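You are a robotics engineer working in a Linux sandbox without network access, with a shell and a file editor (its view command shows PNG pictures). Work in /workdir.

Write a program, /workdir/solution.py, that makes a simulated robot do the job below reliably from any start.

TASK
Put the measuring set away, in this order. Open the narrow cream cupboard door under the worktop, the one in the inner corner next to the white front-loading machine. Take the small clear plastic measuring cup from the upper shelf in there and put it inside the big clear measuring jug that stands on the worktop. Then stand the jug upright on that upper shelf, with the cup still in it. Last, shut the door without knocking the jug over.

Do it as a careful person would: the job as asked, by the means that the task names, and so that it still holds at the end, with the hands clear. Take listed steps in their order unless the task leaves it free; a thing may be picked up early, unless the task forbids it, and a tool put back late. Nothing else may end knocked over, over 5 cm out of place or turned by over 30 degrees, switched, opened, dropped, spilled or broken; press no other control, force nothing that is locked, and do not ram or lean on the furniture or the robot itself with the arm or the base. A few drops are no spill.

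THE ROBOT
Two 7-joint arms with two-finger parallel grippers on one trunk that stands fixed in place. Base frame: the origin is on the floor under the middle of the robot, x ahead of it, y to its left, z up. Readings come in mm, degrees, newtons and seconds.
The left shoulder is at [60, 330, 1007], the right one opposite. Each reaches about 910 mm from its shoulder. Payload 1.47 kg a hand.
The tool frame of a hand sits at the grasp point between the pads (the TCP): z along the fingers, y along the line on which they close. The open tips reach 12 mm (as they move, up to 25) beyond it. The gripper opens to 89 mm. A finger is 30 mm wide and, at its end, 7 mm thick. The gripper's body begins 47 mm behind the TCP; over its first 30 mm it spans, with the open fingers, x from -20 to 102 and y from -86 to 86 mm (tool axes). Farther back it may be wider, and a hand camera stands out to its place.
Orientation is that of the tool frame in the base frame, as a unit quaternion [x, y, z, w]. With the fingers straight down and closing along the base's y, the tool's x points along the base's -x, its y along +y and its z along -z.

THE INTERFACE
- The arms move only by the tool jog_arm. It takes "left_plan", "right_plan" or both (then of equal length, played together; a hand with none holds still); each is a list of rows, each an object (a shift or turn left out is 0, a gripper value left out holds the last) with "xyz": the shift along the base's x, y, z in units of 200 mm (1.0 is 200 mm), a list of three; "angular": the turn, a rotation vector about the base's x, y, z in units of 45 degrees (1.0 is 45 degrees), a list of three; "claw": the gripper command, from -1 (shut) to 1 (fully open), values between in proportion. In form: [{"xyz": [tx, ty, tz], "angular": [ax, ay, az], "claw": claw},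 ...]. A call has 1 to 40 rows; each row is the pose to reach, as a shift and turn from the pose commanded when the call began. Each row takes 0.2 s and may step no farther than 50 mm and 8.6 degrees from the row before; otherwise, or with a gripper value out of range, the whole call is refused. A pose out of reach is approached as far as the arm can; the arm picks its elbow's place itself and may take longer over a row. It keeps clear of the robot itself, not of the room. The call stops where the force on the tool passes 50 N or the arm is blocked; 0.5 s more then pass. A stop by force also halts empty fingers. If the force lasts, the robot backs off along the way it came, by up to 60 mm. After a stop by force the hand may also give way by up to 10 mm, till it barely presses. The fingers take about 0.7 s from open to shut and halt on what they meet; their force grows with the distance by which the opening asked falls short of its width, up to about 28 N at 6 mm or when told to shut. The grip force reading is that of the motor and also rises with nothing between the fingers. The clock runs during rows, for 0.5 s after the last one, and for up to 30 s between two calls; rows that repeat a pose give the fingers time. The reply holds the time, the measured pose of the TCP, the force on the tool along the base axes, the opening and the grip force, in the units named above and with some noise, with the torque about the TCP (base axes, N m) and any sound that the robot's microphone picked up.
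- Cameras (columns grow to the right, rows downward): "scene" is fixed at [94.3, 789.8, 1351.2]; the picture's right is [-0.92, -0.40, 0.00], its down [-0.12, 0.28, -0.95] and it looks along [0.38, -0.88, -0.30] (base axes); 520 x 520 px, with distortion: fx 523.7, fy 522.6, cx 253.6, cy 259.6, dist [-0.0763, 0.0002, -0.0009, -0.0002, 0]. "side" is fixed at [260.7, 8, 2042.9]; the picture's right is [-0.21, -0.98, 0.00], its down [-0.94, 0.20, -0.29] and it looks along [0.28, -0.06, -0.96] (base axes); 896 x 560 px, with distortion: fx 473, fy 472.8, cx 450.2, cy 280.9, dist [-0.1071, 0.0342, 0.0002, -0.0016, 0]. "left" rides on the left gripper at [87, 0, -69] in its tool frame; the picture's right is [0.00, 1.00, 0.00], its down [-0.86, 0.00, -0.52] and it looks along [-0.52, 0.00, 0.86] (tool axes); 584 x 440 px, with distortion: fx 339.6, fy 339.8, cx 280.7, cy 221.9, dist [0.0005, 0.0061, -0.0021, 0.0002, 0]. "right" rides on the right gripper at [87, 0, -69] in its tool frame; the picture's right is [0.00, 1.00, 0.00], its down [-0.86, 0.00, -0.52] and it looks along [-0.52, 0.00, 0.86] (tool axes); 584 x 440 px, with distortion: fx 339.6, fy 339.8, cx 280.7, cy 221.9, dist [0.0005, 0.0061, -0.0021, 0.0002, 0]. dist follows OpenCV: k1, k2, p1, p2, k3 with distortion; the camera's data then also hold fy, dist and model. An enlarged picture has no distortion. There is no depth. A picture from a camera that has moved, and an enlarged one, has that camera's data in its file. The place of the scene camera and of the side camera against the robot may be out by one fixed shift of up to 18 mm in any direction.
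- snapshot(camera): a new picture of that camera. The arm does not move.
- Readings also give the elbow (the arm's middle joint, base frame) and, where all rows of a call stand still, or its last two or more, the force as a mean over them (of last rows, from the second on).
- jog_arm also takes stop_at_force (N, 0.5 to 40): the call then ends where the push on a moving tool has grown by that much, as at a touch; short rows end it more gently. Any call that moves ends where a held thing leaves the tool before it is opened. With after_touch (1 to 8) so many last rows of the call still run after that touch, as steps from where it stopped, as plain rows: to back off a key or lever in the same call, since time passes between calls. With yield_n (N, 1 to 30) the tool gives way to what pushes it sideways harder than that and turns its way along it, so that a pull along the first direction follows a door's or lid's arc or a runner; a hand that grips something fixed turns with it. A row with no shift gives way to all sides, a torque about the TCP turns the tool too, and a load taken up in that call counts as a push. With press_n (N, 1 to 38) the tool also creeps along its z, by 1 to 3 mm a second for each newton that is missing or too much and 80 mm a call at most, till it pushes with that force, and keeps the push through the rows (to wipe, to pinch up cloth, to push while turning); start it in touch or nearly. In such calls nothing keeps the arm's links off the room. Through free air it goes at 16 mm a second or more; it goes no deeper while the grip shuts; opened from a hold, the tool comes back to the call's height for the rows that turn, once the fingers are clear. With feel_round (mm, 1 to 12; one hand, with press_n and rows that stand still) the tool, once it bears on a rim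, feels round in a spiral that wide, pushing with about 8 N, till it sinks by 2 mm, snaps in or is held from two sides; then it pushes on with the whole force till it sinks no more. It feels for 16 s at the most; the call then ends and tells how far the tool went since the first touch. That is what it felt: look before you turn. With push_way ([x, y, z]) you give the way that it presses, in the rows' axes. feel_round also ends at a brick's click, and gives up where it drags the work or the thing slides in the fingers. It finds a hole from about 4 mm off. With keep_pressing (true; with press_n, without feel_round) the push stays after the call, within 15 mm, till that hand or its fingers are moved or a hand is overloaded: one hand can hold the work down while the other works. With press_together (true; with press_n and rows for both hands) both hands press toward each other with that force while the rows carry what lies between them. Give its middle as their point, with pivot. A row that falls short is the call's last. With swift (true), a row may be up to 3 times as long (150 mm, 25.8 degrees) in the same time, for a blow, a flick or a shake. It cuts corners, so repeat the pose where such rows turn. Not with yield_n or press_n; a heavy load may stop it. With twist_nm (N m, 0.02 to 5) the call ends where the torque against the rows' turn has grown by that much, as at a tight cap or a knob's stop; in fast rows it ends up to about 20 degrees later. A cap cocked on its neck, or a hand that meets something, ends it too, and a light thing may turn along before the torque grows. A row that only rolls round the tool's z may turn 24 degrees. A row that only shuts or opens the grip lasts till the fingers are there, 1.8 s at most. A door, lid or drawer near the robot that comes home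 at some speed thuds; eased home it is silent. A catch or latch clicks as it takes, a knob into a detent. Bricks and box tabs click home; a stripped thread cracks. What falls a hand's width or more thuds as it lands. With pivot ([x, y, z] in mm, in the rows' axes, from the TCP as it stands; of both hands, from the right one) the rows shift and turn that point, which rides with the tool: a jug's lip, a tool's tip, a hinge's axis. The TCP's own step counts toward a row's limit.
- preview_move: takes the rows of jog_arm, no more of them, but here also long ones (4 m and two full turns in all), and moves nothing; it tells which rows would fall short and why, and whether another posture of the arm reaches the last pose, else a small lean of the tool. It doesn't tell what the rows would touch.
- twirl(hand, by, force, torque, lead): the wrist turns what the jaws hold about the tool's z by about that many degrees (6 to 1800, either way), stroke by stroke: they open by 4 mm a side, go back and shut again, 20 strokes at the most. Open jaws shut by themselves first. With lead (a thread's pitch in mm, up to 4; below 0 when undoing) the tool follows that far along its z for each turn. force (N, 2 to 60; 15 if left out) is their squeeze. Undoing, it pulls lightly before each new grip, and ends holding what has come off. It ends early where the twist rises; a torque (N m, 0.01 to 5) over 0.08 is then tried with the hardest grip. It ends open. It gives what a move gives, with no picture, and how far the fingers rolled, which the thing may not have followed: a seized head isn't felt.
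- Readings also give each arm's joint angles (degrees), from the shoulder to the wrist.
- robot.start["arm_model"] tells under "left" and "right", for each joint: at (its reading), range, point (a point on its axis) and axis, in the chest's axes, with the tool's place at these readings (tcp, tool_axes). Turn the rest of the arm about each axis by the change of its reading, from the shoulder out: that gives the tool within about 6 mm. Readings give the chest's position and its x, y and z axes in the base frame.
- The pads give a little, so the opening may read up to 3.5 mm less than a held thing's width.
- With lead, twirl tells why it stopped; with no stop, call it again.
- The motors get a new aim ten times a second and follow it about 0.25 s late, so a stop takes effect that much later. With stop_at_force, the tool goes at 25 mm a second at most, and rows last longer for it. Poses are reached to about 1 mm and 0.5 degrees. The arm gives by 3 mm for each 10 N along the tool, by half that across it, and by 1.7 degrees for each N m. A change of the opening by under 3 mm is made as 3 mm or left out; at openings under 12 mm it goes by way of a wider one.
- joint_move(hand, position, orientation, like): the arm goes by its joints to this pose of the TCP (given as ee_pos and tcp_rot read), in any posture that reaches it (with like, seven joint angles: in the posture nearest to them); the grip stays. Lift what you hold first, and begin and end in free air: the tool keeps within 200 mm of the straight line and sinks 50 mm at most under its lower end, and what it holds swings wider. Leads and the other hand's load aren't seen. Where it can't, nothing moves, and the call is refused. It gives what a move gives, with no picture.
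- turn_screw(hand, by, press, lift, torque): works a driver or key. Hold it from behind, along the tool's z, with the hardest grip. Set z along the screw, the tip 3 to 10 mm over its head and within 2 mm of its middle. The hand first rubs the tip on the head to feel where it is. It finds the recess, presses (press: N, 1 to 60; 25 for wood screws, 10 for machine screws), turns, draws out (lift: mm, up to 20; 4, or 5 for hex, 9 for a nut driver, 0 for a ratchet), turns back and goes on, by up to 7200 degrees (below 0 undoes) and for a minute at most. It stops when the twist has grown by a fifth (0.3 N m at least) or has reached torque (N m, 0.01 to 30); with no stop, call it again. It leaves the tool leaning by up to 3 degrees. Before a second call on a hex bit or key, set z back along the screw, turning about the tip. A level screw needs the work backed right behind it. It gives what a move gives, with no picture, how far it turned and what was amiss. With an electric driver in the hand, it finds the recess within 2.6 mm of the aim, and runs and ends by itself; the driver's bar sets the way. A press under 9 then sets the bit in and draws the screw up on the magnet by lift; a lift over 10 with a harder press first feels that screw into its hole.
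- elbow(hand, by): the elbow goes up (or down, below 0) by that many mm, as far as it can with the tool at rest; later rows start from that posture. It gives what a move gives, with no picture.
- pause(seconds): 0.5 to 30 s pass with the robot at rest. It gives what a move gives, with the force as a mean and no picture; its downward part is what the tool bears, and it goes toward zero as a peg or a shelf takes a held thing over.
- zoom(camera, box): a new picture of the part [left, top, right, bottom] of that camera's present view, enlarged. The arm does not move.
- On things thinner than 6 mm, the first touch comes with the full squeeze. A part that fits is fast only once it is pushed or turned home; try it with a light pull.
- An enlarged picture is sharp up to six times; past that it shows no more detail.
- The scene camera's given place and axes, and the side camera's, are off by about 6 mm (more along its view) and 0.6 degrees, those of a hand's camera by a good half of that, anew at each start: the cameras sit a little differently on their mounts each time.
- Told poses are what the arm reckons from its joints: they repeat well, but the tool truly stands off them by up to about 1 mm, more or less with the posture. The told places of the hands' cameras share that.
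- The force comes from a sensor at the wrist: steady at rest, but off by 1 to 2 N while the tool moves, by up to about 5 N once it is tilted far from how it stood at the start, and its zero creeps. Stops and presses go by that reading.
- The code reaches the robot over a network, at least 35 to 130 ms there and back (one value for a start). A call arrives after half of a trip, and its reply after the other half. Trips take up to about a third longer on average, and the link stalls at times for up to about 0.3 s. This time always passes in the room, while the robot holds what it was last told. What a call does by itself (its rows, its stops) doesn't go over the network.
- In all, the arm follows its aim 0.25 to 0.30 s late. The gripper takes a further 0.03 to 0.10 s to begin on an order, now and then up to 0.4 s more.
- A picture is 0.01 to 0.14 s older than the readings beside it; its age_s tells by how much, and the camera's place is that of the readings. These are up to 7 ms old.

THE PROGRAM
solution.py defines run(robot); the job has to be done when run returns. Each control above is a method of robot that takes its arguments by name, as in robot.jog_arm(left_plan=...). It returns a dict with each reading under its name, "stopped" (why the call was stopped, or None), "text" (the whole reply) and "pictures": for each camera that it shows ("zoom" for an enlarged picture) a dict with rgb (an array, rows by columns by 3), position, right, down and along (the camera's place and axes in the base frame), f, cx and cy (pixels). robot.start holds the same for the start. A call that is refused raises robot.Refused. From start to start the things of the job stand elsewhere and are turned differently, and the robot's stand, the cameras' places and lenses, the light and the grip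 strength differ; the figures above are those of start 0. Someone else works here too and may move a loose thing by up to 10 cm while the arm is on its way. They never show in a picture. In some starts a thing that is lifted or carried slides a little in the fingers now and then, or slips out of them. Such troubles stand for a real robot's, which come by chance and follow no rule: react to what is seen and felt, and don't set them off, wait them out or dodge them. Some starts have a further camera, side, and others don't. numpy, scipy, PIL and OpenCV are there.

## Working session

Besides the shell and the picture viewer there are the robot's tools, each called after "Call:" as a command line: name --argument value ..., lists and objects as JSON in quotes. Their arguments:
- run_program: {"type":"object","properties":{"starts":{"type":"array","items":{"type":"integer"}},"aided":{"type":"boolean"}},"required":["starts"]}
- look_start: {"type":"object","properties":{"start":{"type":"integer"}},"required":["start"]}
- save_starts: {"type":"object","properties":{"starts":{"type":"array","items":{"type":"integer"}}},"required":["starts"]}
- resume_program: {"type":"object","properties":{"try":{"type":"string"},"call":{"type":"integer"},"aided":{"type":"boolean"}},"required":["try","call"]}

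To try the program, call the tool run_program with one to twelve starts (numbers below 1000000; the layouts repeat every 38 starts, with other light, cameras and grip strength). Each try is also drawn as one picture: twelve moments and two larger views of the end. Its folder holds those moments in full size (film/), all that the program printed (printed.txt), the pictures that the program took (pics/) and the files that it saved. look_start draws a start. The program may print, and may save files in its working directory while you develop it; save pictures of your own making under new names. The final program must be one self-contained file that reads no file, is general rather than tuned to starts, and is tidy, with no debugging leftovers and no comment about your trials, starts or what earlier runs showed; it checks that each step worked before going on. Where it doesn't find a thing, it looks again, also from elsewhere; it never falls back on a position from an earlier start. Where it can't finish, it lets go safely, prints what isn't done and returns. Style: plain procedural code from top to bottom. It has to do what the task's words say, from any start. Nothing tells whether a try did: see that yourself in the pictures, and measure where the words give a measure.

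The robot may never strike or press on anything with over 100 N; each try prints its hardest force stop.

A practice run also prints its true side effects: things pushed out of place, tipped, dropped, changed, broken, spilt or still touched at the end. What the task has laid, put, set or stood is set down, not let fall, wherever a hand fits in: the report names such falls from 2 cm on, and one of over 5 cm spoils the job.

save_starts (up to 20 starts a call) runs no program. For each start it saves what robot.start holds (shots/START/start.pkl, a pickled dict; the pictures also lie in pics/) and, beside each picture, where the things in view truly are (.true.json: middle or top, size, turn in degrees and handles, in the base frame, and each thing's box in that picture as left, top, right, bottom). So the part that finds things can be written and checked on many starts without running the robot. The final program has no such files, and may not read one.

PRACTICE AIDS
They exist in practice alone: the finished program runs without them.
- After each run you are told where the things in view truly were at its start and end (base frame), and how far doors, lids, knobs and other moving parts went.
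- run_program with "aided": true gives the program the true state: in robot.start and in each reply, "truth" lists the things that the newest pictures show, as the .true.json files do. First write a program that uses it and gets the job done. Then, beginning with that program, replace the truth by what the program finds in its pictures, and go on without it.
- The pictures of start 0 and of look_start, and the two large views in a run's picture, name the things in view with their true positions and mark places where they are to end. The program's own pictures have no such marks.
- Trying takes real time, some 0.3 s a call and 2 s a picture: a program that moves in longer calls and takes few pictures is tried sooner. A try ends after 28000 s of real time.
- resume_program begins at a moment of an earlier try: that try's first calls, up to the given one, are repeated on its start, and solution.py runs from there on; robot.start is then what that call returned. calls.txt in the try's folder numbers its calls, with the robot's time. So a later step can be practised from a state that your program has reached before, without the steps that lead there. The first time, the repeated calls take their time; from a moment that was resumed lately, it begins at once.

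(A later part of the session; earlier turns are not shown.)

```bash
cd /workdir && md5sum solution.py dev/main.py /tmp/main_045.py && ls dev dev/src && wc -l dev/src/*.py && diff <(cat dev/src_045/*.py) <(cat dev/src/*.py)
```

```text
46e568ed7577d357deb5f344f0640a38  solution.py
6790b99473080d67b8dab0d1cf9bf32e  dev/main.py
46e568ed7577d357deb5f344f0640a38  /tmp/main_045.py
dev:
__pycache__
all6.sh
base.py
build.sh
c1.py
c10.py
c11.py
c12.py
c13.py
c14.py
c15.py
c16.py
c17.py
c18.py
c2.py
c20.py
c21.py
c22.py
c23.py
c24.py
c25.py
c26.py
c27.py
c28.py
c3.py
c4.py
c5.py
c6.py
c7.py
c8.py
c9.py
core0.py
cups.py
data.py
diag.py
digest.py
e1.py
ed.py
env.py
fake0.py
fs.py
h1.py
h2.py
h3.py
h4.py
h5.py
h6.py
harness.py
kin.py
kin0.py
lg.sh
lint.py
m1.png
m2.png
main.py
mk3.py
mkheld.py
mont.py
mounts.pkl
o1.txt
o2.txt
o3.txt
o4.txt
ov.py
p_scene.png
p_side.png
pm.py
probe.py
probe2.py
probe3.py
probe4.py
r41.pkl
rerr.py
rot.pkl
s_draw.py
s_full.py
s_grip.py
s_handle.py
s_nod.py
show.py
sim.py
spy.py
src
src_027
src_029
src_030
src_035
src_036
src_042
src_045
src_aided
summ.py
t1.py
t10.py
t11.py
t12.py
t13.py
t14.py
t2.py
t20.py
t21.py
t22.py
t23.py
t24.py
t25.py
t26.py
t27.py
t28.py
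t29.py
t3.py
t30.py
t31.py
t32.py
t33.py
t34.py
t35.py
t36.py
t37.py
t38.py
t39.py
t4.py
t40.py
t41.py
t42.py
t43.py
t44.py
t45.py
t5.py
t6.py
t7.py
t8.py
t9.py
vis.py
wrist.pkl
wv.py

dev/src:
10_head.py
20_plan.py
30_move.py
40_see.py
45_find.py
48_things.py
50_door.py
60_ways.py
70_steps.py
80_run.py
  270 dev/src/10_head.py
  314 dev/src/20_plan.py
  183 dev/src/30_move.py
   65 dev/src/40_see.py
  106 dev/src/45_find.py
  181 dev/src/48_things.py
  110 dev/src/50_door.py
  166 dev/src/60_ways.py
  351 dev/src/70_steps.py
   29 dev/src/80_run.py
 1775 total
56a57
> DRAWING_HEIGHT = 8.0    # of the jug's rim over the shelf: a cup that is pushed low down slides and doesn't topple
1307c1308
<         dice, (-30, 50), (-30, 55), (28, 45) if wedging else (-25, 20), (-5, 25), (0, play), (18, 50))
---
>         dice, (-30, 50), (-30, 55), (28, 45) if wedging else (-35, 20), (0, 25), (0, play), (18, 50))
1310c1311
<     height = np.array([CUP_HEIGHT, 48, 26] + [16] * 9 + [52, CUP_HEIGHT])
---
>     height = np.array([CUP_HEIGHT, 48, 26] + [DRAWING_HEIGHT] * 9 + [52, CUP_HEIGHT])
1314c1315
<         tilt = np.where((16 < height) & (height < 50), high_tilt, low_tilt)
---
>         tilt = np.where((DRAWING_HEIGHT < height) & (height < 50), high_tilt, low_tilt)
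1318,1319c1319,1320
<         tilt = low_tilt + (high_tilt - low_tilt) * np.minimum(height - 16, 76) / 76
<         ahead = JUG_RIM - (short + np.maximum(90 - height, 0) ** 2 / 550) * (part == 0)
---
>         tilt = low_tilt + (high_tilt - low_tilt) * np.interp(height, (DRAWING_HEIGHT, 92), (0, 1))
>         ahead = JUG_RIM - (short + np.maximum(90 - height, 0) ** 2 / 450) * (part == 0)
1502c1503
<     """With the jug in the hand, cover the cup and draw it to the handy spot."""
---
>     """With the jug in the hand, cover the cup and draw it to the handy spot; the rim may meet the shelf early."""
1509,1515c1510,1519
<     if (glide(job, side, way[:LEAD_IN + 1], 12, stop_at_force=8)
<             and glide(job, side, way[LEAD_IN + 1:LEAD_IN + 4], 5, stop_at_force=5)):
<         if not glide(job, side, way[LEAD_IN + 4:], 8, stop_at_force=8):
<             glide(job, side, shift(z=70) @ tool_pose(job, side), 8, stop_at_force=8)
<         job["things"]["cup"] = job["handy spot"]
<     else:
<         retreat(job, side, way[:LEAD_IN + 4], 12)
---
>     down, onward = np.split(way, [LEAD_IN + 4])
>     if glide(job, side, down[:-3], 12, stop_at_force=8):
>         glide(job, side, down[-3:], 5, stop_at_force=5)
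>     short = np.linalg.norm(difference(tool_pose(job, side), down[-1])[0])
>     if short > 12:
>         retreat(job, side, down, 12)
>         return
>     if not glide(job, side, shift(z=short) @ onward, 8, stop_at_force=8):
>         glide(job, side, shift(z=70) @ tool_pose(job, side), 8, stop_at_force=8)
>     job["things"]["cup"] = job["handy spot"]
```

```bash
cd /workdir/dev && cat src/10_head.py src/20_plan.py
```

```text
"""Put the measuring set away: open the corner cupboard, put the small cup into the jug,
stand the jug on the upper shelf and shut the door.

A cup that stands deeper than the fingers reach is first drawn forward under the upturned jug.
The cup is then taken out by its sides, stood on the worktop, and lowered into the jug on spread
fingers, since the hand doesn't fit into the jug around it.

Lengths are in mm, angles in degrees, poses are 4x4 matrices. All work is done in the room frame,
which is found from the pictures: its origin is on the floor under the door's hinge, x points into
the cupboard, y to the left (toward the white machine) and z up.
"""
import cv2
import numpy as np
from scipy import spatial
from scipy.sparse import csgraph
from scipy.spatial.transform import Rotation

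SIDES = ("left", "right")

# The furniture.
WORKTOP, WORKTOP_UNDERSIDE, SHELF = 936.0, 896.0, 533.0
WALLS = np.array([-351.0, -18.0])
WORKTOP_CORNER = np.array([-21.0, 37.0])
DOOR_WIDTH, DOOR_THICKNESS, DOOR_TOP = 368.0, 18.0, 892.0
AJAR, DOOR_WIDEST = 22.0, 70.0
KNOB, KNOB_WIDTH = np.array([-24.0, -331.0, 852.0]), 33.0
FURNITURE = [
    ((-22, -1095, 896), (690, 700, 936)),       # worktop over the cupboard
    ((-2500, 37, 0), (0, 700, 945)),            # worktop over the machines
    ((-1300, -15, 0), (0, 700, 860)),           # machines with their controls
    ((-1300, -55, 220), (-100, 700, 720)),      # their doors
    ((-2500, 320, 1380), (300, 700, 2400)),     # wall cupboards
    ((-2500, 400, 0), (700, 900, 2400)),        # wall and what stands along it
    ((-2, -1070, 0), (600, -369, 900)),         # next cupboard
    ((-42, -830, 832), (0, -770, 872)),         # its knob
    ((19, -400, 0), (600, -351, 900)),          # right wall of the corner cupboard
    ((19, -18, 0), (600, 700, 900)),            # left wall
    ((19, -400, 875), (600, 0, 900)),           # top rail
    ((63, -400, 0), (600, 0, 533)),             # upper shelf
]
DOOR = [((0, -DOOR_WIDTH, 170), (DOOR_THICKNESS, 0, DOOR_TOP)), ((-38, -348, 835), (0, -314, 869))]

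# The loose things, in frames at the middle of their feet; the jug's x points to its handle.
CUP_HEIGHT, JUG_HEIGHT, JUG_RIM, JUG_FLOOR, JUG_TAPER, JUG_SPOUT = 75.0, 145.3, 59.7, 4.0, 4.5, 12.0
PROFILES = {"cup": [(14.5, 0), (21.7, CUP_HEIGHT)], "jug": [(44, 0), (49.2, 5), (JUG_RIM, JUG_HEIGHT)]}
HANDLE = np.array([[58, 134.5, 11, 5.5], [80, 132.6, 11.4, 5.5], [92, 126.6, 11.4, 5.5], [96.8, 112, 11.2, 5.5],
                   [92.8, 37, 11.2, 5], [92.8, 30, 7, 3.5], [92.8, 27, 0, 0]])      # x, z, half width, half thickness
# What stands for them in planning: upright posts (x, radius, height), and balls (x, y, z, radius) when carried.
POSTS = {"cup": [(0, 24, 75)], "jug": [(0, 62, 145), (-45, 28, 145), (85, 18, 135)], "plant": [(0, 110, 230)]}
LOADS = {"cup": [(0, 0, 14, 23), (0, 0, 40, 22), (0, 0, 64, 25)],
         "jug": [(-12, 0, 12, 36), (0, 0, 55, 53), (0, 0, 90, 56), (-58, 0, 132, 14), (86, 0, 120, 18), (93, 0, 34, 14)]
         + [(radius * np.cos(angle), radius * np.sin(angle), z, 15)
            for radius, z in ((36, 13), (46, 132)) for angle in np.radians(range(0, 360, 45))]}
CUP_GAP, JUG_GAP, SPREAD_GAP, HANDLE_WIDTH = 66.0, 48.0, 17.0, 22.0     # openings of the fingers
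NEAREST_EDGE = 42.0     # the least x at which the jug stands safely on the worktop
CUP_PLAY = 30.0         # how far from the middle of the jug's mouth the cup still passes in
DRAWING_HEIGHT = 8.0    # of the jug's rim over the shelf: a cup that is pushed low down slides and doesn't topple
SLIP = 10.0             # how far the jug may move in the fingers before its way is planned anew

# Holds on the jug's handle: the tool's pitch, the height of the grip, and how far beyond the TCP the handle lies.
SHELVING_HOLDS = [(20, 58, 10), (35, 64, 10), (50, 80, 10)]
DRAWING_HOLDS = [(25, 75, 10), (10, 65, 10), (-6, 55, 10)]
FINGERTIP_HOLD = (-15, 44, 16)

# The robot: boxes in the base frame, rows of balls (link, from, to, radius) on the upright right arm,
# measured from its shoulder (the left arm is its mirror image), and balls (x, y, z, radius) in the tool frame.
TRUNK = [((-145, -480, 675), (172, 480, 740)), ((-90, -90, 0), (90, 90, 700)),
         ((-140, -30, 700), (-80, 30, 1600)), ((-150, -100, 1520), (0, 100, 1635))]
ARM = [(0, (0, 0, -110), (0, 0, 0), 48), (0, (0, 50, 0), (0, 50, 0), 50),
       (1, (0, 75, 0), (0, 75, 100), 50), (1, (0, 38, 145), (0, 38, 145), 48), (1, (0, 0, 125), (0, 0, 200), 47),
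       (2, (25, 10, 245), (52, 20, 293), 47), (2, (52, -25, 293), (52, -25, 293), 47),
       (3, (52, -65, 293), (0, -55, 375), 45), (3, (-10, -25, 415), (-10, -25, 415), 43),
       (3, (-25, 0, 405), (-25, 0, 500), 42),
       (4, (-25, -28, 535), (-25, -58, 597), 36),
       (5, (-25, -45, 635), (-25, 25, 635), 41), (5, (-62, 10, 655), (-62, 10, 655), 42),
       (5, (-101, 0, 625), (-101, 0, 720), 41)]
HAND = [(0, 14, -130, 40), (0, -14, -130, 40), (0, 24, -98, 33), (0, -24, -98, 33), (0, 32, -68, 24),
        (0, -32, -68, 24), (0, 0, -68, 24), (-36, 0, -108, 27), (94, 0, -81, 22), (62, 0, -105, 14)]
ARM_BALLS = np.array([(link, *centre, radius) for link, a, b, radius in ARM
                      for centre in np.linspace(a, b, 1 + int(np.ceil(np.linalg.norm(np.subtract(a, b)) / radius)))])
CAMERA = np.array([[0, -0.856, -0.517, 87], [1, 0, 0, 0], [0, -0.517, 0.856, -69], [0, 0, 0, 1]])
FINGER_OUTLINE = [(15, 7.5, -3), (15, 7.5, 10.5), (15, 2, 10.5), (13, 0, 10.5),
                  (-13, 0, 10.5), (-14.5, 0, 8), (-14.5, 0, -27)]          # as the camera sees it; y outside the pad
FINGER_SECTIONS = [(0, 0, 8), (38, 0, 14), (48, 0, 32), (75, 10, 60)]      # behind the tip; from, to outside the pad
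WIDE_OPEN = 89.0
STRIDES = np.array([4, 4, 3, 3, 1.5, 1.5, 0.7])     # mm that the arm sweeps for a degree of each joint
SPACING = np.array([3, 4, 2, 3, 2, 4, 2])           # how much each joint counts in telling postures apart

# Pictures: weights of the logarithms of red, green and blue by which things stand out, and the blurs of a search.
GREYER, YELLOWER, DARKER, UNTINTED = (-1, 0, 1), (0.5, 0.5, -1), (-1, -1, -1), (0, 0, 0)
BLURS = (6.0, 3.0, 1.5, 0.6)

# How a level is looked over: its middle, half its size, and the camera's distances, yaws, pitches and rolls.
LOOKOUTS = {WORKTOP: ((280, -280), (300, 580), (680, 830), (-30, 50), (35, 50), (-30, 30)),
            SHELF: ((270, -185), (205, 150), (520, 660), (-5, 22), (26, 40), (-180, 180))}

# Margins of a planned motion: the least that is accepted, and what counts as ample.
LEAST, AMPLE = 10.0, 30.0
DICE = 10       # random numbers that pick one of a task's ways
LEAD_IN = 7     # steps of a way that lead from the cupboard's mouth to the work inside


# ---------------------------------------------------------------- poses

def shift(x=0.0, y=0.0, z=0.0):
    x, y, z = np.broadcast_arrays(x, y, z)
    pose = np.tile(np.eye(4), x.shape + (1, 1))
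    pose[..., :3, 3] = np.stack([x, y, z], -1)
    return pose


def spin(axis, degrees):
    i, j = {"x": (1, 2), "y": (2, 0), "z": (0, 1)}[axis]
    angle = np.radians(degrees)
    pose = np.tile(np.eye(4), np.shape(angle) + (1, 1))
    pose[..., i, i] = pose[..., j, j] = np.cos(angle)
    pose[..., j, i] = np.sin(angle)
    pose[..., i, j] = -np.sin(angle)
    return pose


def aim(yaw, pitch, roll=0.0):
    """A tool that points along yaw and pitch degrees below level; with no roll its camera is on top."""
    return spin("z", yaw) @ spin("y", np.add(pitch, 90)) @ spin("z", np.add(roll, 180))


def heading_of(direction):
    return np.degrees(np.arctan2(direction[1], direction[0]))


def apply(pose, points):
    return points @ np.swapaxes(pose[..., :3, :3], -1, -2) + pose[..., None, :3, 3]


def difference(a, b):
    """The shift and the rotation vector that lead from pose a to pose b."""
    turn = b[..., :3, :3] @ np.swapaxes(a[..., :3, :3], -1, -2)
    vector = Rotation.from_matrix(turn.reshape(-1, 3, 3)).as_rotvec(degrees=True)
    return b[..., :3, 3] - a[..., :3, 3], vector.reshape(turn.shape[:-1])


def between(a, b, step=25.0, turn_step=5.0):
    """Poses on the straight way from a (left out) to b."""
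    move, turn = difference(a, b)
    count = max(1, int(np.ceil(max(np.linalg.norm(move) / step, np.linalg.norm(turn) / turn_step))))
    part = np.arange(1, count + 1)[:, None] / count
    poses = shift(*(a[:3, 3] + part * move).T)
    poses[:, :3, :3] = Rotation.from_rotvec(part * turn, degrees=True).as_matrix() @ a[:3, :3]
    return poses


# ---------------------------------------------------------------- kinematics

def upright_arm(start, side):
    """The arm's joint axes and tool pose in the base frame with all joints at zero."""
    model = start["arm_model"][side]
    points = np.array(model["point"]) + start["chest position"]
    axes = np.array(model["axis"]) / np.linalg.norm(model["axis"], axis=1)[:, None]
    tool = shift(*np.add(model["tcp"], start["chest position"]))
    tool[:3, :3] = Rotation.from_matrix(np.transpose(model["tool_axes"])).as_matrix()
    for i in range(7):
        back = np.eye(4)
        back[:3, :3] = Rotation.from_rotvec(-axes[i] * model["at"][i], degrees=True).as_matrix()
        back = shift(*points[i]) @ back @ shift(*-points[i])
        points[i:], axes[i:], tool = apply(back, points[i:]), axes[i:] @ back[:3, :3].T, back @ tool
    balls = ARM_BALLS[:, 1:4] * [1, -1 if side == "left" else 1, 1] + points[0]
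    return {"points": points, "axes": axes, "tool": tool, "balls": balls, "range": np.transpose(model["range"])}


def set_room(job, room):
    """Take the room frame's pose in the base frame, and express both arms in the room frame."""
    base = np.linalg.inv(room)
    job["room"], job["base"], job["arms"] = room, base, {}
    for side in SIDES:
        arm = upright_arm(job["start"], side)
        job["arms"][side] = {"points": apply(base, arm["points"]), "axes": arm["axes"] @ base[:3, :3].T,
                             "tool": base @ arm["tool"], "balls": apply(base, arm["balls"]), "range": arm["range"]}


def link_frames(arm, joints):
    """For many postures at once: each link's turn, and where its joint's point has gone."""
    sines, cosines = np.sin(np.radians(joints)), np.cos(np.radians(joints))
    turn = np.tile(np.eye(3), (len(joints), 1))
    point = np.tile(arm["points"][0], len(joints))
    turns, points = [], []
    for i, (x, y, z) in enumerate(arm["axes"]):
        point = point + turn @ (arm["points"][i] - arm["points"][max(i - 1, 0)])
        cross = np.array([[0, -z, y], [z, 0, -x], [-y, x, 0]])
        once = turn @ cross
        turn = turn + sines[:, i].repeat(3)[:, None] * once + (1 - cosines[:, i]).repeat(3)[:, None] * (once @ cross)
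        turns.append(turn)
        points.append(point)
    return turns, points


def forward(arm, joints):
    """Tool poses and Jacobians (lengths in units of 300 mm) of many postures."""
    turns, points = link_frames(arm, joints)
    pose = shift(*(points[6] + turns[6] @ (arm["tool"][:3, 3] - arm["points"][6])).reshape(-1, 3).T)
    pose[:, :3, :3] = (turns[6] @ arm["tool"][:3, :3]).reshape(-1, 3, 3)
    axes = np.stack([turn @ axis for turn, axis in zip(turns, arm["axes"])], -1).reshape(-1, 3, 7)
    levers = (pose[:, :3, 3:] - np.stack(points, -1).reshape(-1, 3, 7)) / 300
    return pose, np.concatenate([np.cross(axes, levers, axis=1), axes], 1)


def least_motion(jacobian, error, damping=1e-4):
    """The smallest joint motion that takes up the error, and how far the posture is from a singular one."""
    transposed = np.swapaxes(jacobian, 1, 2)
    inverse = np.linalg.inv(jacobian @ transposed + np.reshape(damping, (-1, 1, 1)) * np.eye(6))
    return np.degrees(transposed @ (inverse @ error[..., None]))[..., 0], np.einsum("nii->n", inverse) ** -0.5


def solve(arm, joints, poses):
    """Postures that reach the poses, searched from the given ones, and by how much each misses."""
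    for _ in range(22):
        reached, jacobian = forward(arm, joints)
        move, turn = difference(reached, poses)
        error = np.hstack([move / 300, np.radians(turn)])
        size = np.linalg.norm(error, axis=1)
        change = least_motion(jacobian, error, 1e-4 + 0.02 * size ** 2)[0]
        change *= 35 / np.maximum(35, np.abs(change).max(1, keepdims=True))
        joints = np.clip(joints + change, arm["range"][0] + 6, arm["range"][1] - 6)
    return joints, size


def follow(arm, joints, ways):
    """The postures that jog_arm goes through along ways of tool poses, and their distance from singular."""
    joints = np.broadcast_to(joints, (len(ways), 7))
    postures, eases = [], []
    for poses in np.swapaxes(ways, 0, 1):
        for _ in range(2):
            reached, jacobian = forward(arm, joints)
            turn = poses[:, :3, :3] @ np.swapaxes(reached[:, :3, :3], 1, 2)
            turn = (turn - np.swapaxes(turn, 1, 2))[:, [2, 0, 1], [1, 2, 0]] / 2
            error = np.hstack([(poses[:, :3, 3] - reached[:, :3, 3]) / 300, turn])
            change, ease = least_motion(jacobian, error)
            joints = joints + change.clip(-25, 25)
        postures.append(joints)
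        eases.append(ease - np.maximum(np.linalg.norm(error, axis=1) - 0.05, 0))
    return np.stack(postures, 1), np.stack(eases, 1)


def elbow_height(arm, joints):
    return link_frames(arm, joints)[1][3][2::3]


def raising(arm, joints):
    """The joint motion, one degree long, that raises the elbow and leaves the tool at rest."""
    free = np.linalg.svd(forward(arm, joints)[1])[2][:, -1]
    return free * np.sign(elbow_height(arm, joints + free) - elbow_height(arm, joints))[:, None]


def swing(arm, joints, wanted):
    """The postures passed as the elbow swings toward the wanted ones, at most to its highest or lowest place."""
    poses = forward(arm, joints)[0][:, None]
    postures, eases = [], []
    for left in range(5, 0, -1):
        free = raising(arm, joints)
        ahead = joints + free * (((wanted - joints) * free).sum(1, keepdims=True) / left).clip(-25, 25)
        posture, ease = follow(arm, ahead, poses)
        onward = raising(arm, posture[:, 0])
        before, after = (elbow_height(arm, at + way) - elbow_height(arm, at - way)
                         for at, way in ((joints, free), (posture[:, 0], onward)))
        steep = (before > 0.1) & (after > np.minimum(before, 0.5)) & ((free * onward).sum(1) > 0)
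        joints = np.where(steep[:, None], posture[:, 0], joints)
        postures.append(joints)
        eases.append(ease[:, 0])
    return np.stack(postures, 1), np.stack(eases, 1)


# ---------------------------------------------------------------- clearance

def tip_reach(gap):
    """How far the finger tips stand beyond the TCP at this opening."""
    return 25 - 13 * (gap / WIDE_OPEN) ** 2


def finger_balls(gap):
    tip = tip_reach(gap)
    return [(x, sign * (gap / 2 + out), tip - back, radius) for sign in (1, -1) for x, out, back, radius in
            ((8, 3, 7, 7), (-8, 3, 7, 7), (0, 3, 28, 14), (0, 12, 55, 15), (0, 28, 80, 15))]
< truncated lines 282-316 >
...).sum(0)[:, :, None] + (b * b).sum(0)[:, None] - 2 * a.transpose(1, 2, 0) @ b.transpose(1, 0, 2)
    return ((np.sqrt(np.maximum(squares, 0)) - b_radii).min(2) - a_radii).min(1)


def margins(job, side, postures, eases, gap, load=None, door=None, busy=()):
    """How much room each posture (ways, steps) has: to the room, the robot, its limits and singularities.

    The hand's way is known better than the arm's, so its distances count more. The hand may touch the
    things that it is busy with; the door only with its fingers.
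    """
    arm, other = job["arms"][side], SIDES[side == "left"]
    joints = postures.reshape(-1, 7)
    riding = np.array(HAND + finger_balls(gap))
    hand, fingers, held = len(ARM_BALLS), len(ARM_BALLS) + len(HAND), len(ARM_BALLS) + len(riding)
    centres, radii = body_balls(arm, joints, riding if load is None else np.vstack([riding, load]))

    angle = np.radians(np.broadcast_to(job["door"] if door is None else door, postures.shape[:2]))
    sine, cosine = (f(angle).reshape(-1, 1).astype(np.float32) for f in (np.sin, np.cos))
    x, y, z = centres
    room = box_distance((cosine * x - sine * y, sine * x + cosine * y, z), DOOR)
    if "door" in busy:
        room[:, fingers:held] = 1e4
    room = np.minimum(room, box_distance(centres, FURNITURE + job["unseen"]))
    for name, pose in job["things"].items():
        count = hand if name in busy else len(radii)
        room[:, :count] = np.minimum(room[:, :count], thing_distance(centres[:, :, :count], name, pose))
    room -= radii
    if busy:
        room[:, hand:] *= 2
        room[:, fingers:held] *= 2

    link = np.concatenate([ARM_BALLS[:, 0], np.full(len(radii) - hand, 6)])
    frame = job["room"].astype(np.float32)
    in_base = np.tensordot(frame[:3, :3], centres[:, :, link > 0], 1) + frame[:3, 3, None, None]
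    resting = body_balls(job["arms"][other], joints_of(job, other)[None], np.array(HAND + finger_balls(WIDE_OPEN)))
    outer, inner, middle, some = link >= 5, link <= 1, (link == 2) | (link == 3), np.flatnonzero(link > 1)[::2]
    least = np.min([
        room[:, link > 0].min(1),
        (box_distance(in_base, TRUNK) - radii[link > 0]).min(1) - 10,
        ball_distance(centres[:, :, some], radii[some], resting[0][:, :, ::2], resting[1][::2]) - 45,
        ball_distance(centres[:, :, outer], radii[outer], centres[:, :, inner], radii[inner]) - 10,
        ball_distance(centres[:, :, hand:], radii[hand:], centres[:, :, middle], radii[middle]) - 5,
        3 * (np.minimum(joints - arm["range"][0], arm["range"][1] - joints).min(1) - 4),
        400 * (eases.ravel() - 0.08)], 0)
    return least.reshape(postures.shape[:2])


# ---------------------------------------------------------------- planning

def spread(dice, *ranges):
    """Columns of dice (numbers from 0 to 1), each spread over its range (low, high)."""
    return [low + (high - low) * dice[:, i:i + 1] for i, (low, high) in enumerate(ranges)]


def make_task(ways, gap, key=0, liking=0.0, load=None, door=None, busy=(), slack=0.0):
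    """Alternative ways (choices, steps, 4, 4) of doing one thing.

    Key is the step that is hardest to reach; slack is by how much a step may fall short of the usual margins.
    """
    return {"ways": ways, "gap": gap, "key": key, "liking": np.ravel(liking) + np.zeros(len(ways)),
            "load": load, "door": door, "busy": busy, "slack": slack}


def task_margins(job, side, task, ways, joints):
    """The least margin along each way when it is begun in the given posture."""
    postures, eases = follow(job["arms"][side], joints, ways)
    room = margins(job, side, postures, eases, task["gap"], task["load"], task["door"], task["busy"]) + task["slack"]
    return np.minimum(room.min(1), margins(job, side, postures[:, :1], eases[:, :1], task["gap"], task["load"])[:, 0])


def try_dice(job, side, task, seeds):
    """Search a posture for each way of the task; the ways that got one, the postures and their margins."""
    arm, key = job["arms"][side], task["key"]
    joints, error = solve(arm, seeds, task["ways"][:, key])
    kept = np.argsort(error)[:max(100, np.sum(error < 3e-3))]
    ease = least_motion(forward(arm, joints[kept])[1], np.zeros(6))[1] - error[kept]
    door = None if task["door"] is None else task["door"][key]
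    at_key = margins(job, side, joints[kept, None], ease, task["gap"], task["load"], door, task["busy"])[:, 0]
    roomy = np.argsort(-np.minimum(at_key, AMPLE), kind="stable")[:200]
    kept = kept[roomy]
    begins = follow(arm, joints[kept], task["ways"][kept, key::-1])[0][:, -1]
    room = np.maximum(task_margins(job, side, task, task["ways"][kept], begins), np.minimum(at_key[roomy], AMPLE) - 60)
    return kept, joints[kept], begins, room


def best_of_each_kind(postures, merit, count):
    """The best postures, shared out among the ways in which the wrist can be bent and wound."""
    order = np.argsort(-merit)
    kinds = (postures[order, 4:] > 0) @ [1, 2, 4]
    ranks = (kinds[:, None] == np.arange(8)).cumsum(0)[np.arange(len(order)), kinds]
    return order[np.argsort(ranks * 150 / count - merit[order])[:count]]


def options(job, side, maker, *details):
    """Breed ways in which this arm can do a task, each with a posture to begin in; None if there are none."""
    random = job["random"]
    dice, seeds = random.random((2000, DICE)), random.uniform(*job["arms"][side]["range"], (2000, 7))
    stock = job["stock"].get((side, maker), np.zeros((0, DICE + 7)))[-300:]
    dice[:len(stock)], seeds[:len(stock)] = stock[:, :DICE], stock[:, DICE:]
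    pool, bests = [], [-1e3] * 3
    for generation in range(40):
        task = maker(job, dice, *details)
        kept, joints, begins, room = try_dice(job, side, task, seeds)
        pool.append((dice[kept], joints, begins, room, task["ways"][kept], task["liking"][kept]))
        dice, joints, begins, room, ways, liking = (np.concatenate(part) for part in zip(*pool))
        merit = 2 * np.minimum(room, AMPLE) + (liking - liking.max()) * (room.max() > 2 * LEAST)
        parents = best_of_each_kind(joints, merit + random.gumbel(0, 3, len(room)), 30)
        job["stock"][side, maker] = np.vstack([stock, np.hstack([dice, joints])[parents]])
        bests.append(room.max())
        plenty = generation > 1 and np.sum(room > AMPLE) > 120 or generation > 10 and bests[-1] > 2 * LEAST
        if plenty or bests[-1] + 5 * (bests[-1] - bests[-4]) < generation - 45:
            break
        parents, strays = np.resize(parents, 200), random.random((2, 200, 1)) ** 1.5
        dice = 1 - np.abs(1 - np.abs(dice[parents] + random.normal(size=(200, DICE)) * 0.15 * strays[0]))
        seeds = joints[parents] + random.normal(size=(200, 7)) * 20 * strays[1]
    good = room > LEAST
    if not good.any():
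        return None
    return {**task, "ways": ways[good], "liking": liking[good], "begins": begins[good], "room": room[good]}


def merits_of(task):
    return 2 * np.minimum(task["room"], AMPLE) + task["liking"] if task else np.array([-1e3])


def tipped(poses, up, wanted):
    """The poses tipped so that their direction up (tool frame) points as wanted."""
    now = poses[..., :3, :3] @ up
    axis = np.cross(now, wanted)
    sine = np.linalg.norm(axis, axis=-1, keepdims=True) + 1e-9
    tips = Rotation.from_rotvec((axis / sine * np.arctan2(sine, (now * wanted).sum(-1, keepdims=True))).reshape(-1, 3))
    poses = poses.copy()
    poses[..., :3, :3] = tips.as_matrix().reshape(*poses.shape[:-2], 3, 3) @ poses[..., :3, :3]
    return poses


def free_margins(job, side, postures, eases):
    """Margins of travel from the present posture, with what the hand holds, allowing for the gaps between steps."""
    room = margins(job, side, postures, eases, job["travel gap"], held_balls(job))
    strides = np.abs(np.diff(postures, axis=1, prepend=postures[:, :1])) @ STRIDES
    leaving = np.maximum(LEAST + 5 - room[:, :1], 0) * np.maximum(1 - strides.cumsum(1) / 150, 0)
    return room + leaving - np.maximum(strides - 25, 0) / 2, strides.sum(1)


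def load_balls(name, grasp, lowest=-1e3):
    """The balls of a thing, from a lowest level up, in the tool frame; grasp is the tool in the thing's frame."""
    balls = np.array(LOADS[name], float)
    balls[:, 2] = np.maximum(balls[:, 2], balls[:, 3] + lowest)
    return np.hstack([apply(np.linalg.inv(grasp), balls[:, :3]), balls[:, 3:]])


def held_balls(job):
    return None if job["held"] is None else load_balls(*job["held"])


def upward(job):
    """The direction, in the tool frame, that has to stay about upright in travel; None if none has to."""
    return job["held"][1][2, :3] if job["held"] is not None and not job["turning over"] else None


def leg_poses(job, side, begins, ends):
    """Tool poses along straight lines from posture to posture; what the hand holds is not tipped on the way."""
    part = np.linspace(0, 1, 16)[:, None]
    part = part - 0.08 * np.sin(2 * np.pi * part)
    lines = begins[:, None] + part * (ends - begins)[:, None]
    poses = forward(job["arms"][side], lines.reshape(-1, 7))[0].reshape(len(ends), -1, 4, 4)
    up = upward(job)
    if up is None:
        return poses
    return tipped(poses, up, ((1 - part) * (poses[:, :1, :3, :3] @ up) + part * (poses[:, -1:, :3, :3] @ up)))


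def leg_costs(job, side, begins, ends):
    """Play through legs of a route, the tool's way first and then a swing of the elbow; tight ones cost more."""
    arm = job["arms"][side]
    moved = follow(arm, begins, leg_poses(job, side, begins, ends))
    postures, eases = (np.concatenate(part, 1) for part in zip(moved, swing(arm, moved[0][:, -1], ends)))
    room, length = free_margins(job, side, postures, eases)
    least = room.min(1) - np.maximum(np.abs(postures[:, -1] - ends) @ STRIDES - 15, 0)
    return np.where(least > LEAST, 150 + length + 5 * np.maximum(AMPLE + 5 - least, 0) ** 2, np.inf)


def stopovers(job, side, begins, ends):
    """Free postures scattered between the begins and the ends, some drawn to the space before the door."""
    arm, random, count = job["arms"][side], job["random"], len(begins)
    seeds = begins + random.beta(0.7, 0.4, (count, 1)) * (ends - begins)
    seeds += random.normal(size=(count, 7)) * random.uniform(2, 25, (count, 1))
    poses = forward(arm, seeds)[0]
    porch = random.uniform([-330, -380, 700], [-120, -120, 1200], (count, 3))
    poses[:, :3, 3] += random.uniform(-0.3, 1.2, (count, 1)).clip(0, 1) * (porch - poses[:, :3, 3])
    if upward(job) is not None:
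        poses = tipped(poses, upward(job), np.array([0, 0, 1.0]))
    joints, error = solve(arm, seeds, poses)
    room = margins(job, side, *follow(arm, joints, poses[:, None]), job["travel gap"], held_balls(job))[:, 0]
    return joints[(error < 3e-3) & (room > random.uniform(LEAST + 4, AMPLE + 10, count))][:60]


def trodden_postures(job, side):
    """The postures of earlier routes in which what the hand holds is about upright."""
    postures = np.array(job["trodden"][side])
    if upward(job) is None:
        return postures
    return postures[forward(job["arms"][side], postures)[0][:, 2, :3] @ upward(job) > 0.92]


def likely_goals(job, side, postures, loss):
    """A mixed choice of the postures that are near the present one and cost little in merit."""
    far = np.abs(postures - joints_of(job, side)) @ STRIDES + 1e4 * (np.abs(postures).max(1) > 176)
    return best_of_each_kind(postures, job["random"].gumbel(0, 6, len(far)) - (loss + far / 2) / 25, 70)


def goal_postures(job, side, task):
    """Some of the task's ways, their postures (also mirrored at the shoulder), and what each costs in merit."""
    loss = 25 * (merits_of(task).max() - merits_of(task))
    twins = (task["begins"] * [1, -1, 1, 1, 1, 1, 1] + [0, 180, 0, 180, 180, 180, 180]) % 360 - 180
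    twinned = likely_goals(job, side, twins, loss)
    room = task_margins(job, side, task, task["ways"][twinned], twins[twinned])
    twinned = twinned[room > np.clip(task["room"][twinned] - 5, LEAST, AMPLE - 5)]
    ways, postures = np.append(np.arange(len(loss)), twinned), np.vstack([task["begins"], twins[twinned]])
    picks = likely_goals(job, side, postures, loss[ways])
    return task["ways"][ways[picks]], postures[picks], loss[ways[picks]]


def next_legs(nodes, costs, spent, left, start):
    """Untried legs that may join the two nets, or add a posture to one; short ones first, least tried ends first."""
    apart = spatial.distance.cdist(nodes * SPACING, nodes * SPACING, "cityblock")
    reached, leads = np.isfinite(spent), np.isfinite(left)
    behind = np.where(reached, spent, (spent + apart).min(1))[:, None]
    ahead = np.where(leads, left, (left + apart).min(1))
    hopeful = (costs == 0) & (apart > 0) & (behind + apart / 2 + ahead + 150 < left[start])
    hopeful[:start] = False
    delay = apart + 12 * (np.isinf(costs).sum(1)[:, None] + np.isinf(costs).sum(0))
    legs = [(start, 0)]
    for kind, haste in ((np.outer(reached, leads), 1), (np.outer(reached, ~reached), 0), (np.outer(~leads, leads), 0)):
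        delays = np.where(hopeful & kind, delay + haste * np.isfinite(left[start]) * (behind + ahead) / 2, np.inf)
        pairs = {*enumerate(delays.argmin(1)), *zip(delays.argmin(0), range(len(nodes)))}
        legs += [pair for pair in sorted(pairs, key=lambda pair: delays[pair])[:90] if delays[pair] < np.inf]
    return np.transpose(legs)


def plan_route(job, side, task):
    """Grow nets of legs from here and from the task's beginnings until they meet; a way and the postures up to it."""
    ways, goals, loss = goal_postures(job, side, task)
    random, start = job["random"], len(goals)
    nodes = np.vstack([goals, joints_of(job, side), trodden_postures(job, side)])
    costs, patience = np.zeros((len(nodes), len(nodes))), 0
    ideal = (np.abs(goals - nodes[start]) @ STRIDES + loss).min()
    for attempt in range(30):
        spent, before = csgraph.dijkstra(costs, indices=start, return_predecessors=True)
        left = (csgraph.dijkstra(costs.T, indices=np.arange(start)) + loss[:, None]).min(0)
        if left[start] < 1.2 * ideal + 450 + 40 * patience ** 2:
            break
        patience += np.isfinite(left[start])
        if attempt:
            ends = np.vstack([random.choice(part, 150) for part in (goals, nodes[np.isfinite(left)])])
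            fresh = stopovers(job, side, random.choice(nodes[np.isfinite(spent)], len(ends)), random.permutation(ends))
            nodes, costs = np.vstack([nodes, fresh]), np.pad(costs, (0, len(fresh)))
            spent, left = (np.append(net, np.full(len(fresh), np.inf)) for net in (spent, left))
        a, b = next_legs(nodes, costs, spent, left, start)
        costs[a, b] = leg_costs(job, side, nodes[a], nodes[b])
    chain = [np.argmin(spent[:start] + loss)]
    while before[chain[0]] >= 0:
        chain.insert(0, before[chain[0]])
    if chain[0] != start:
        return None
    job["trodden"][side].extend(nodes[chain])
    return {"way": ways[chain[-1]], "postures": nodes[chain]}
```

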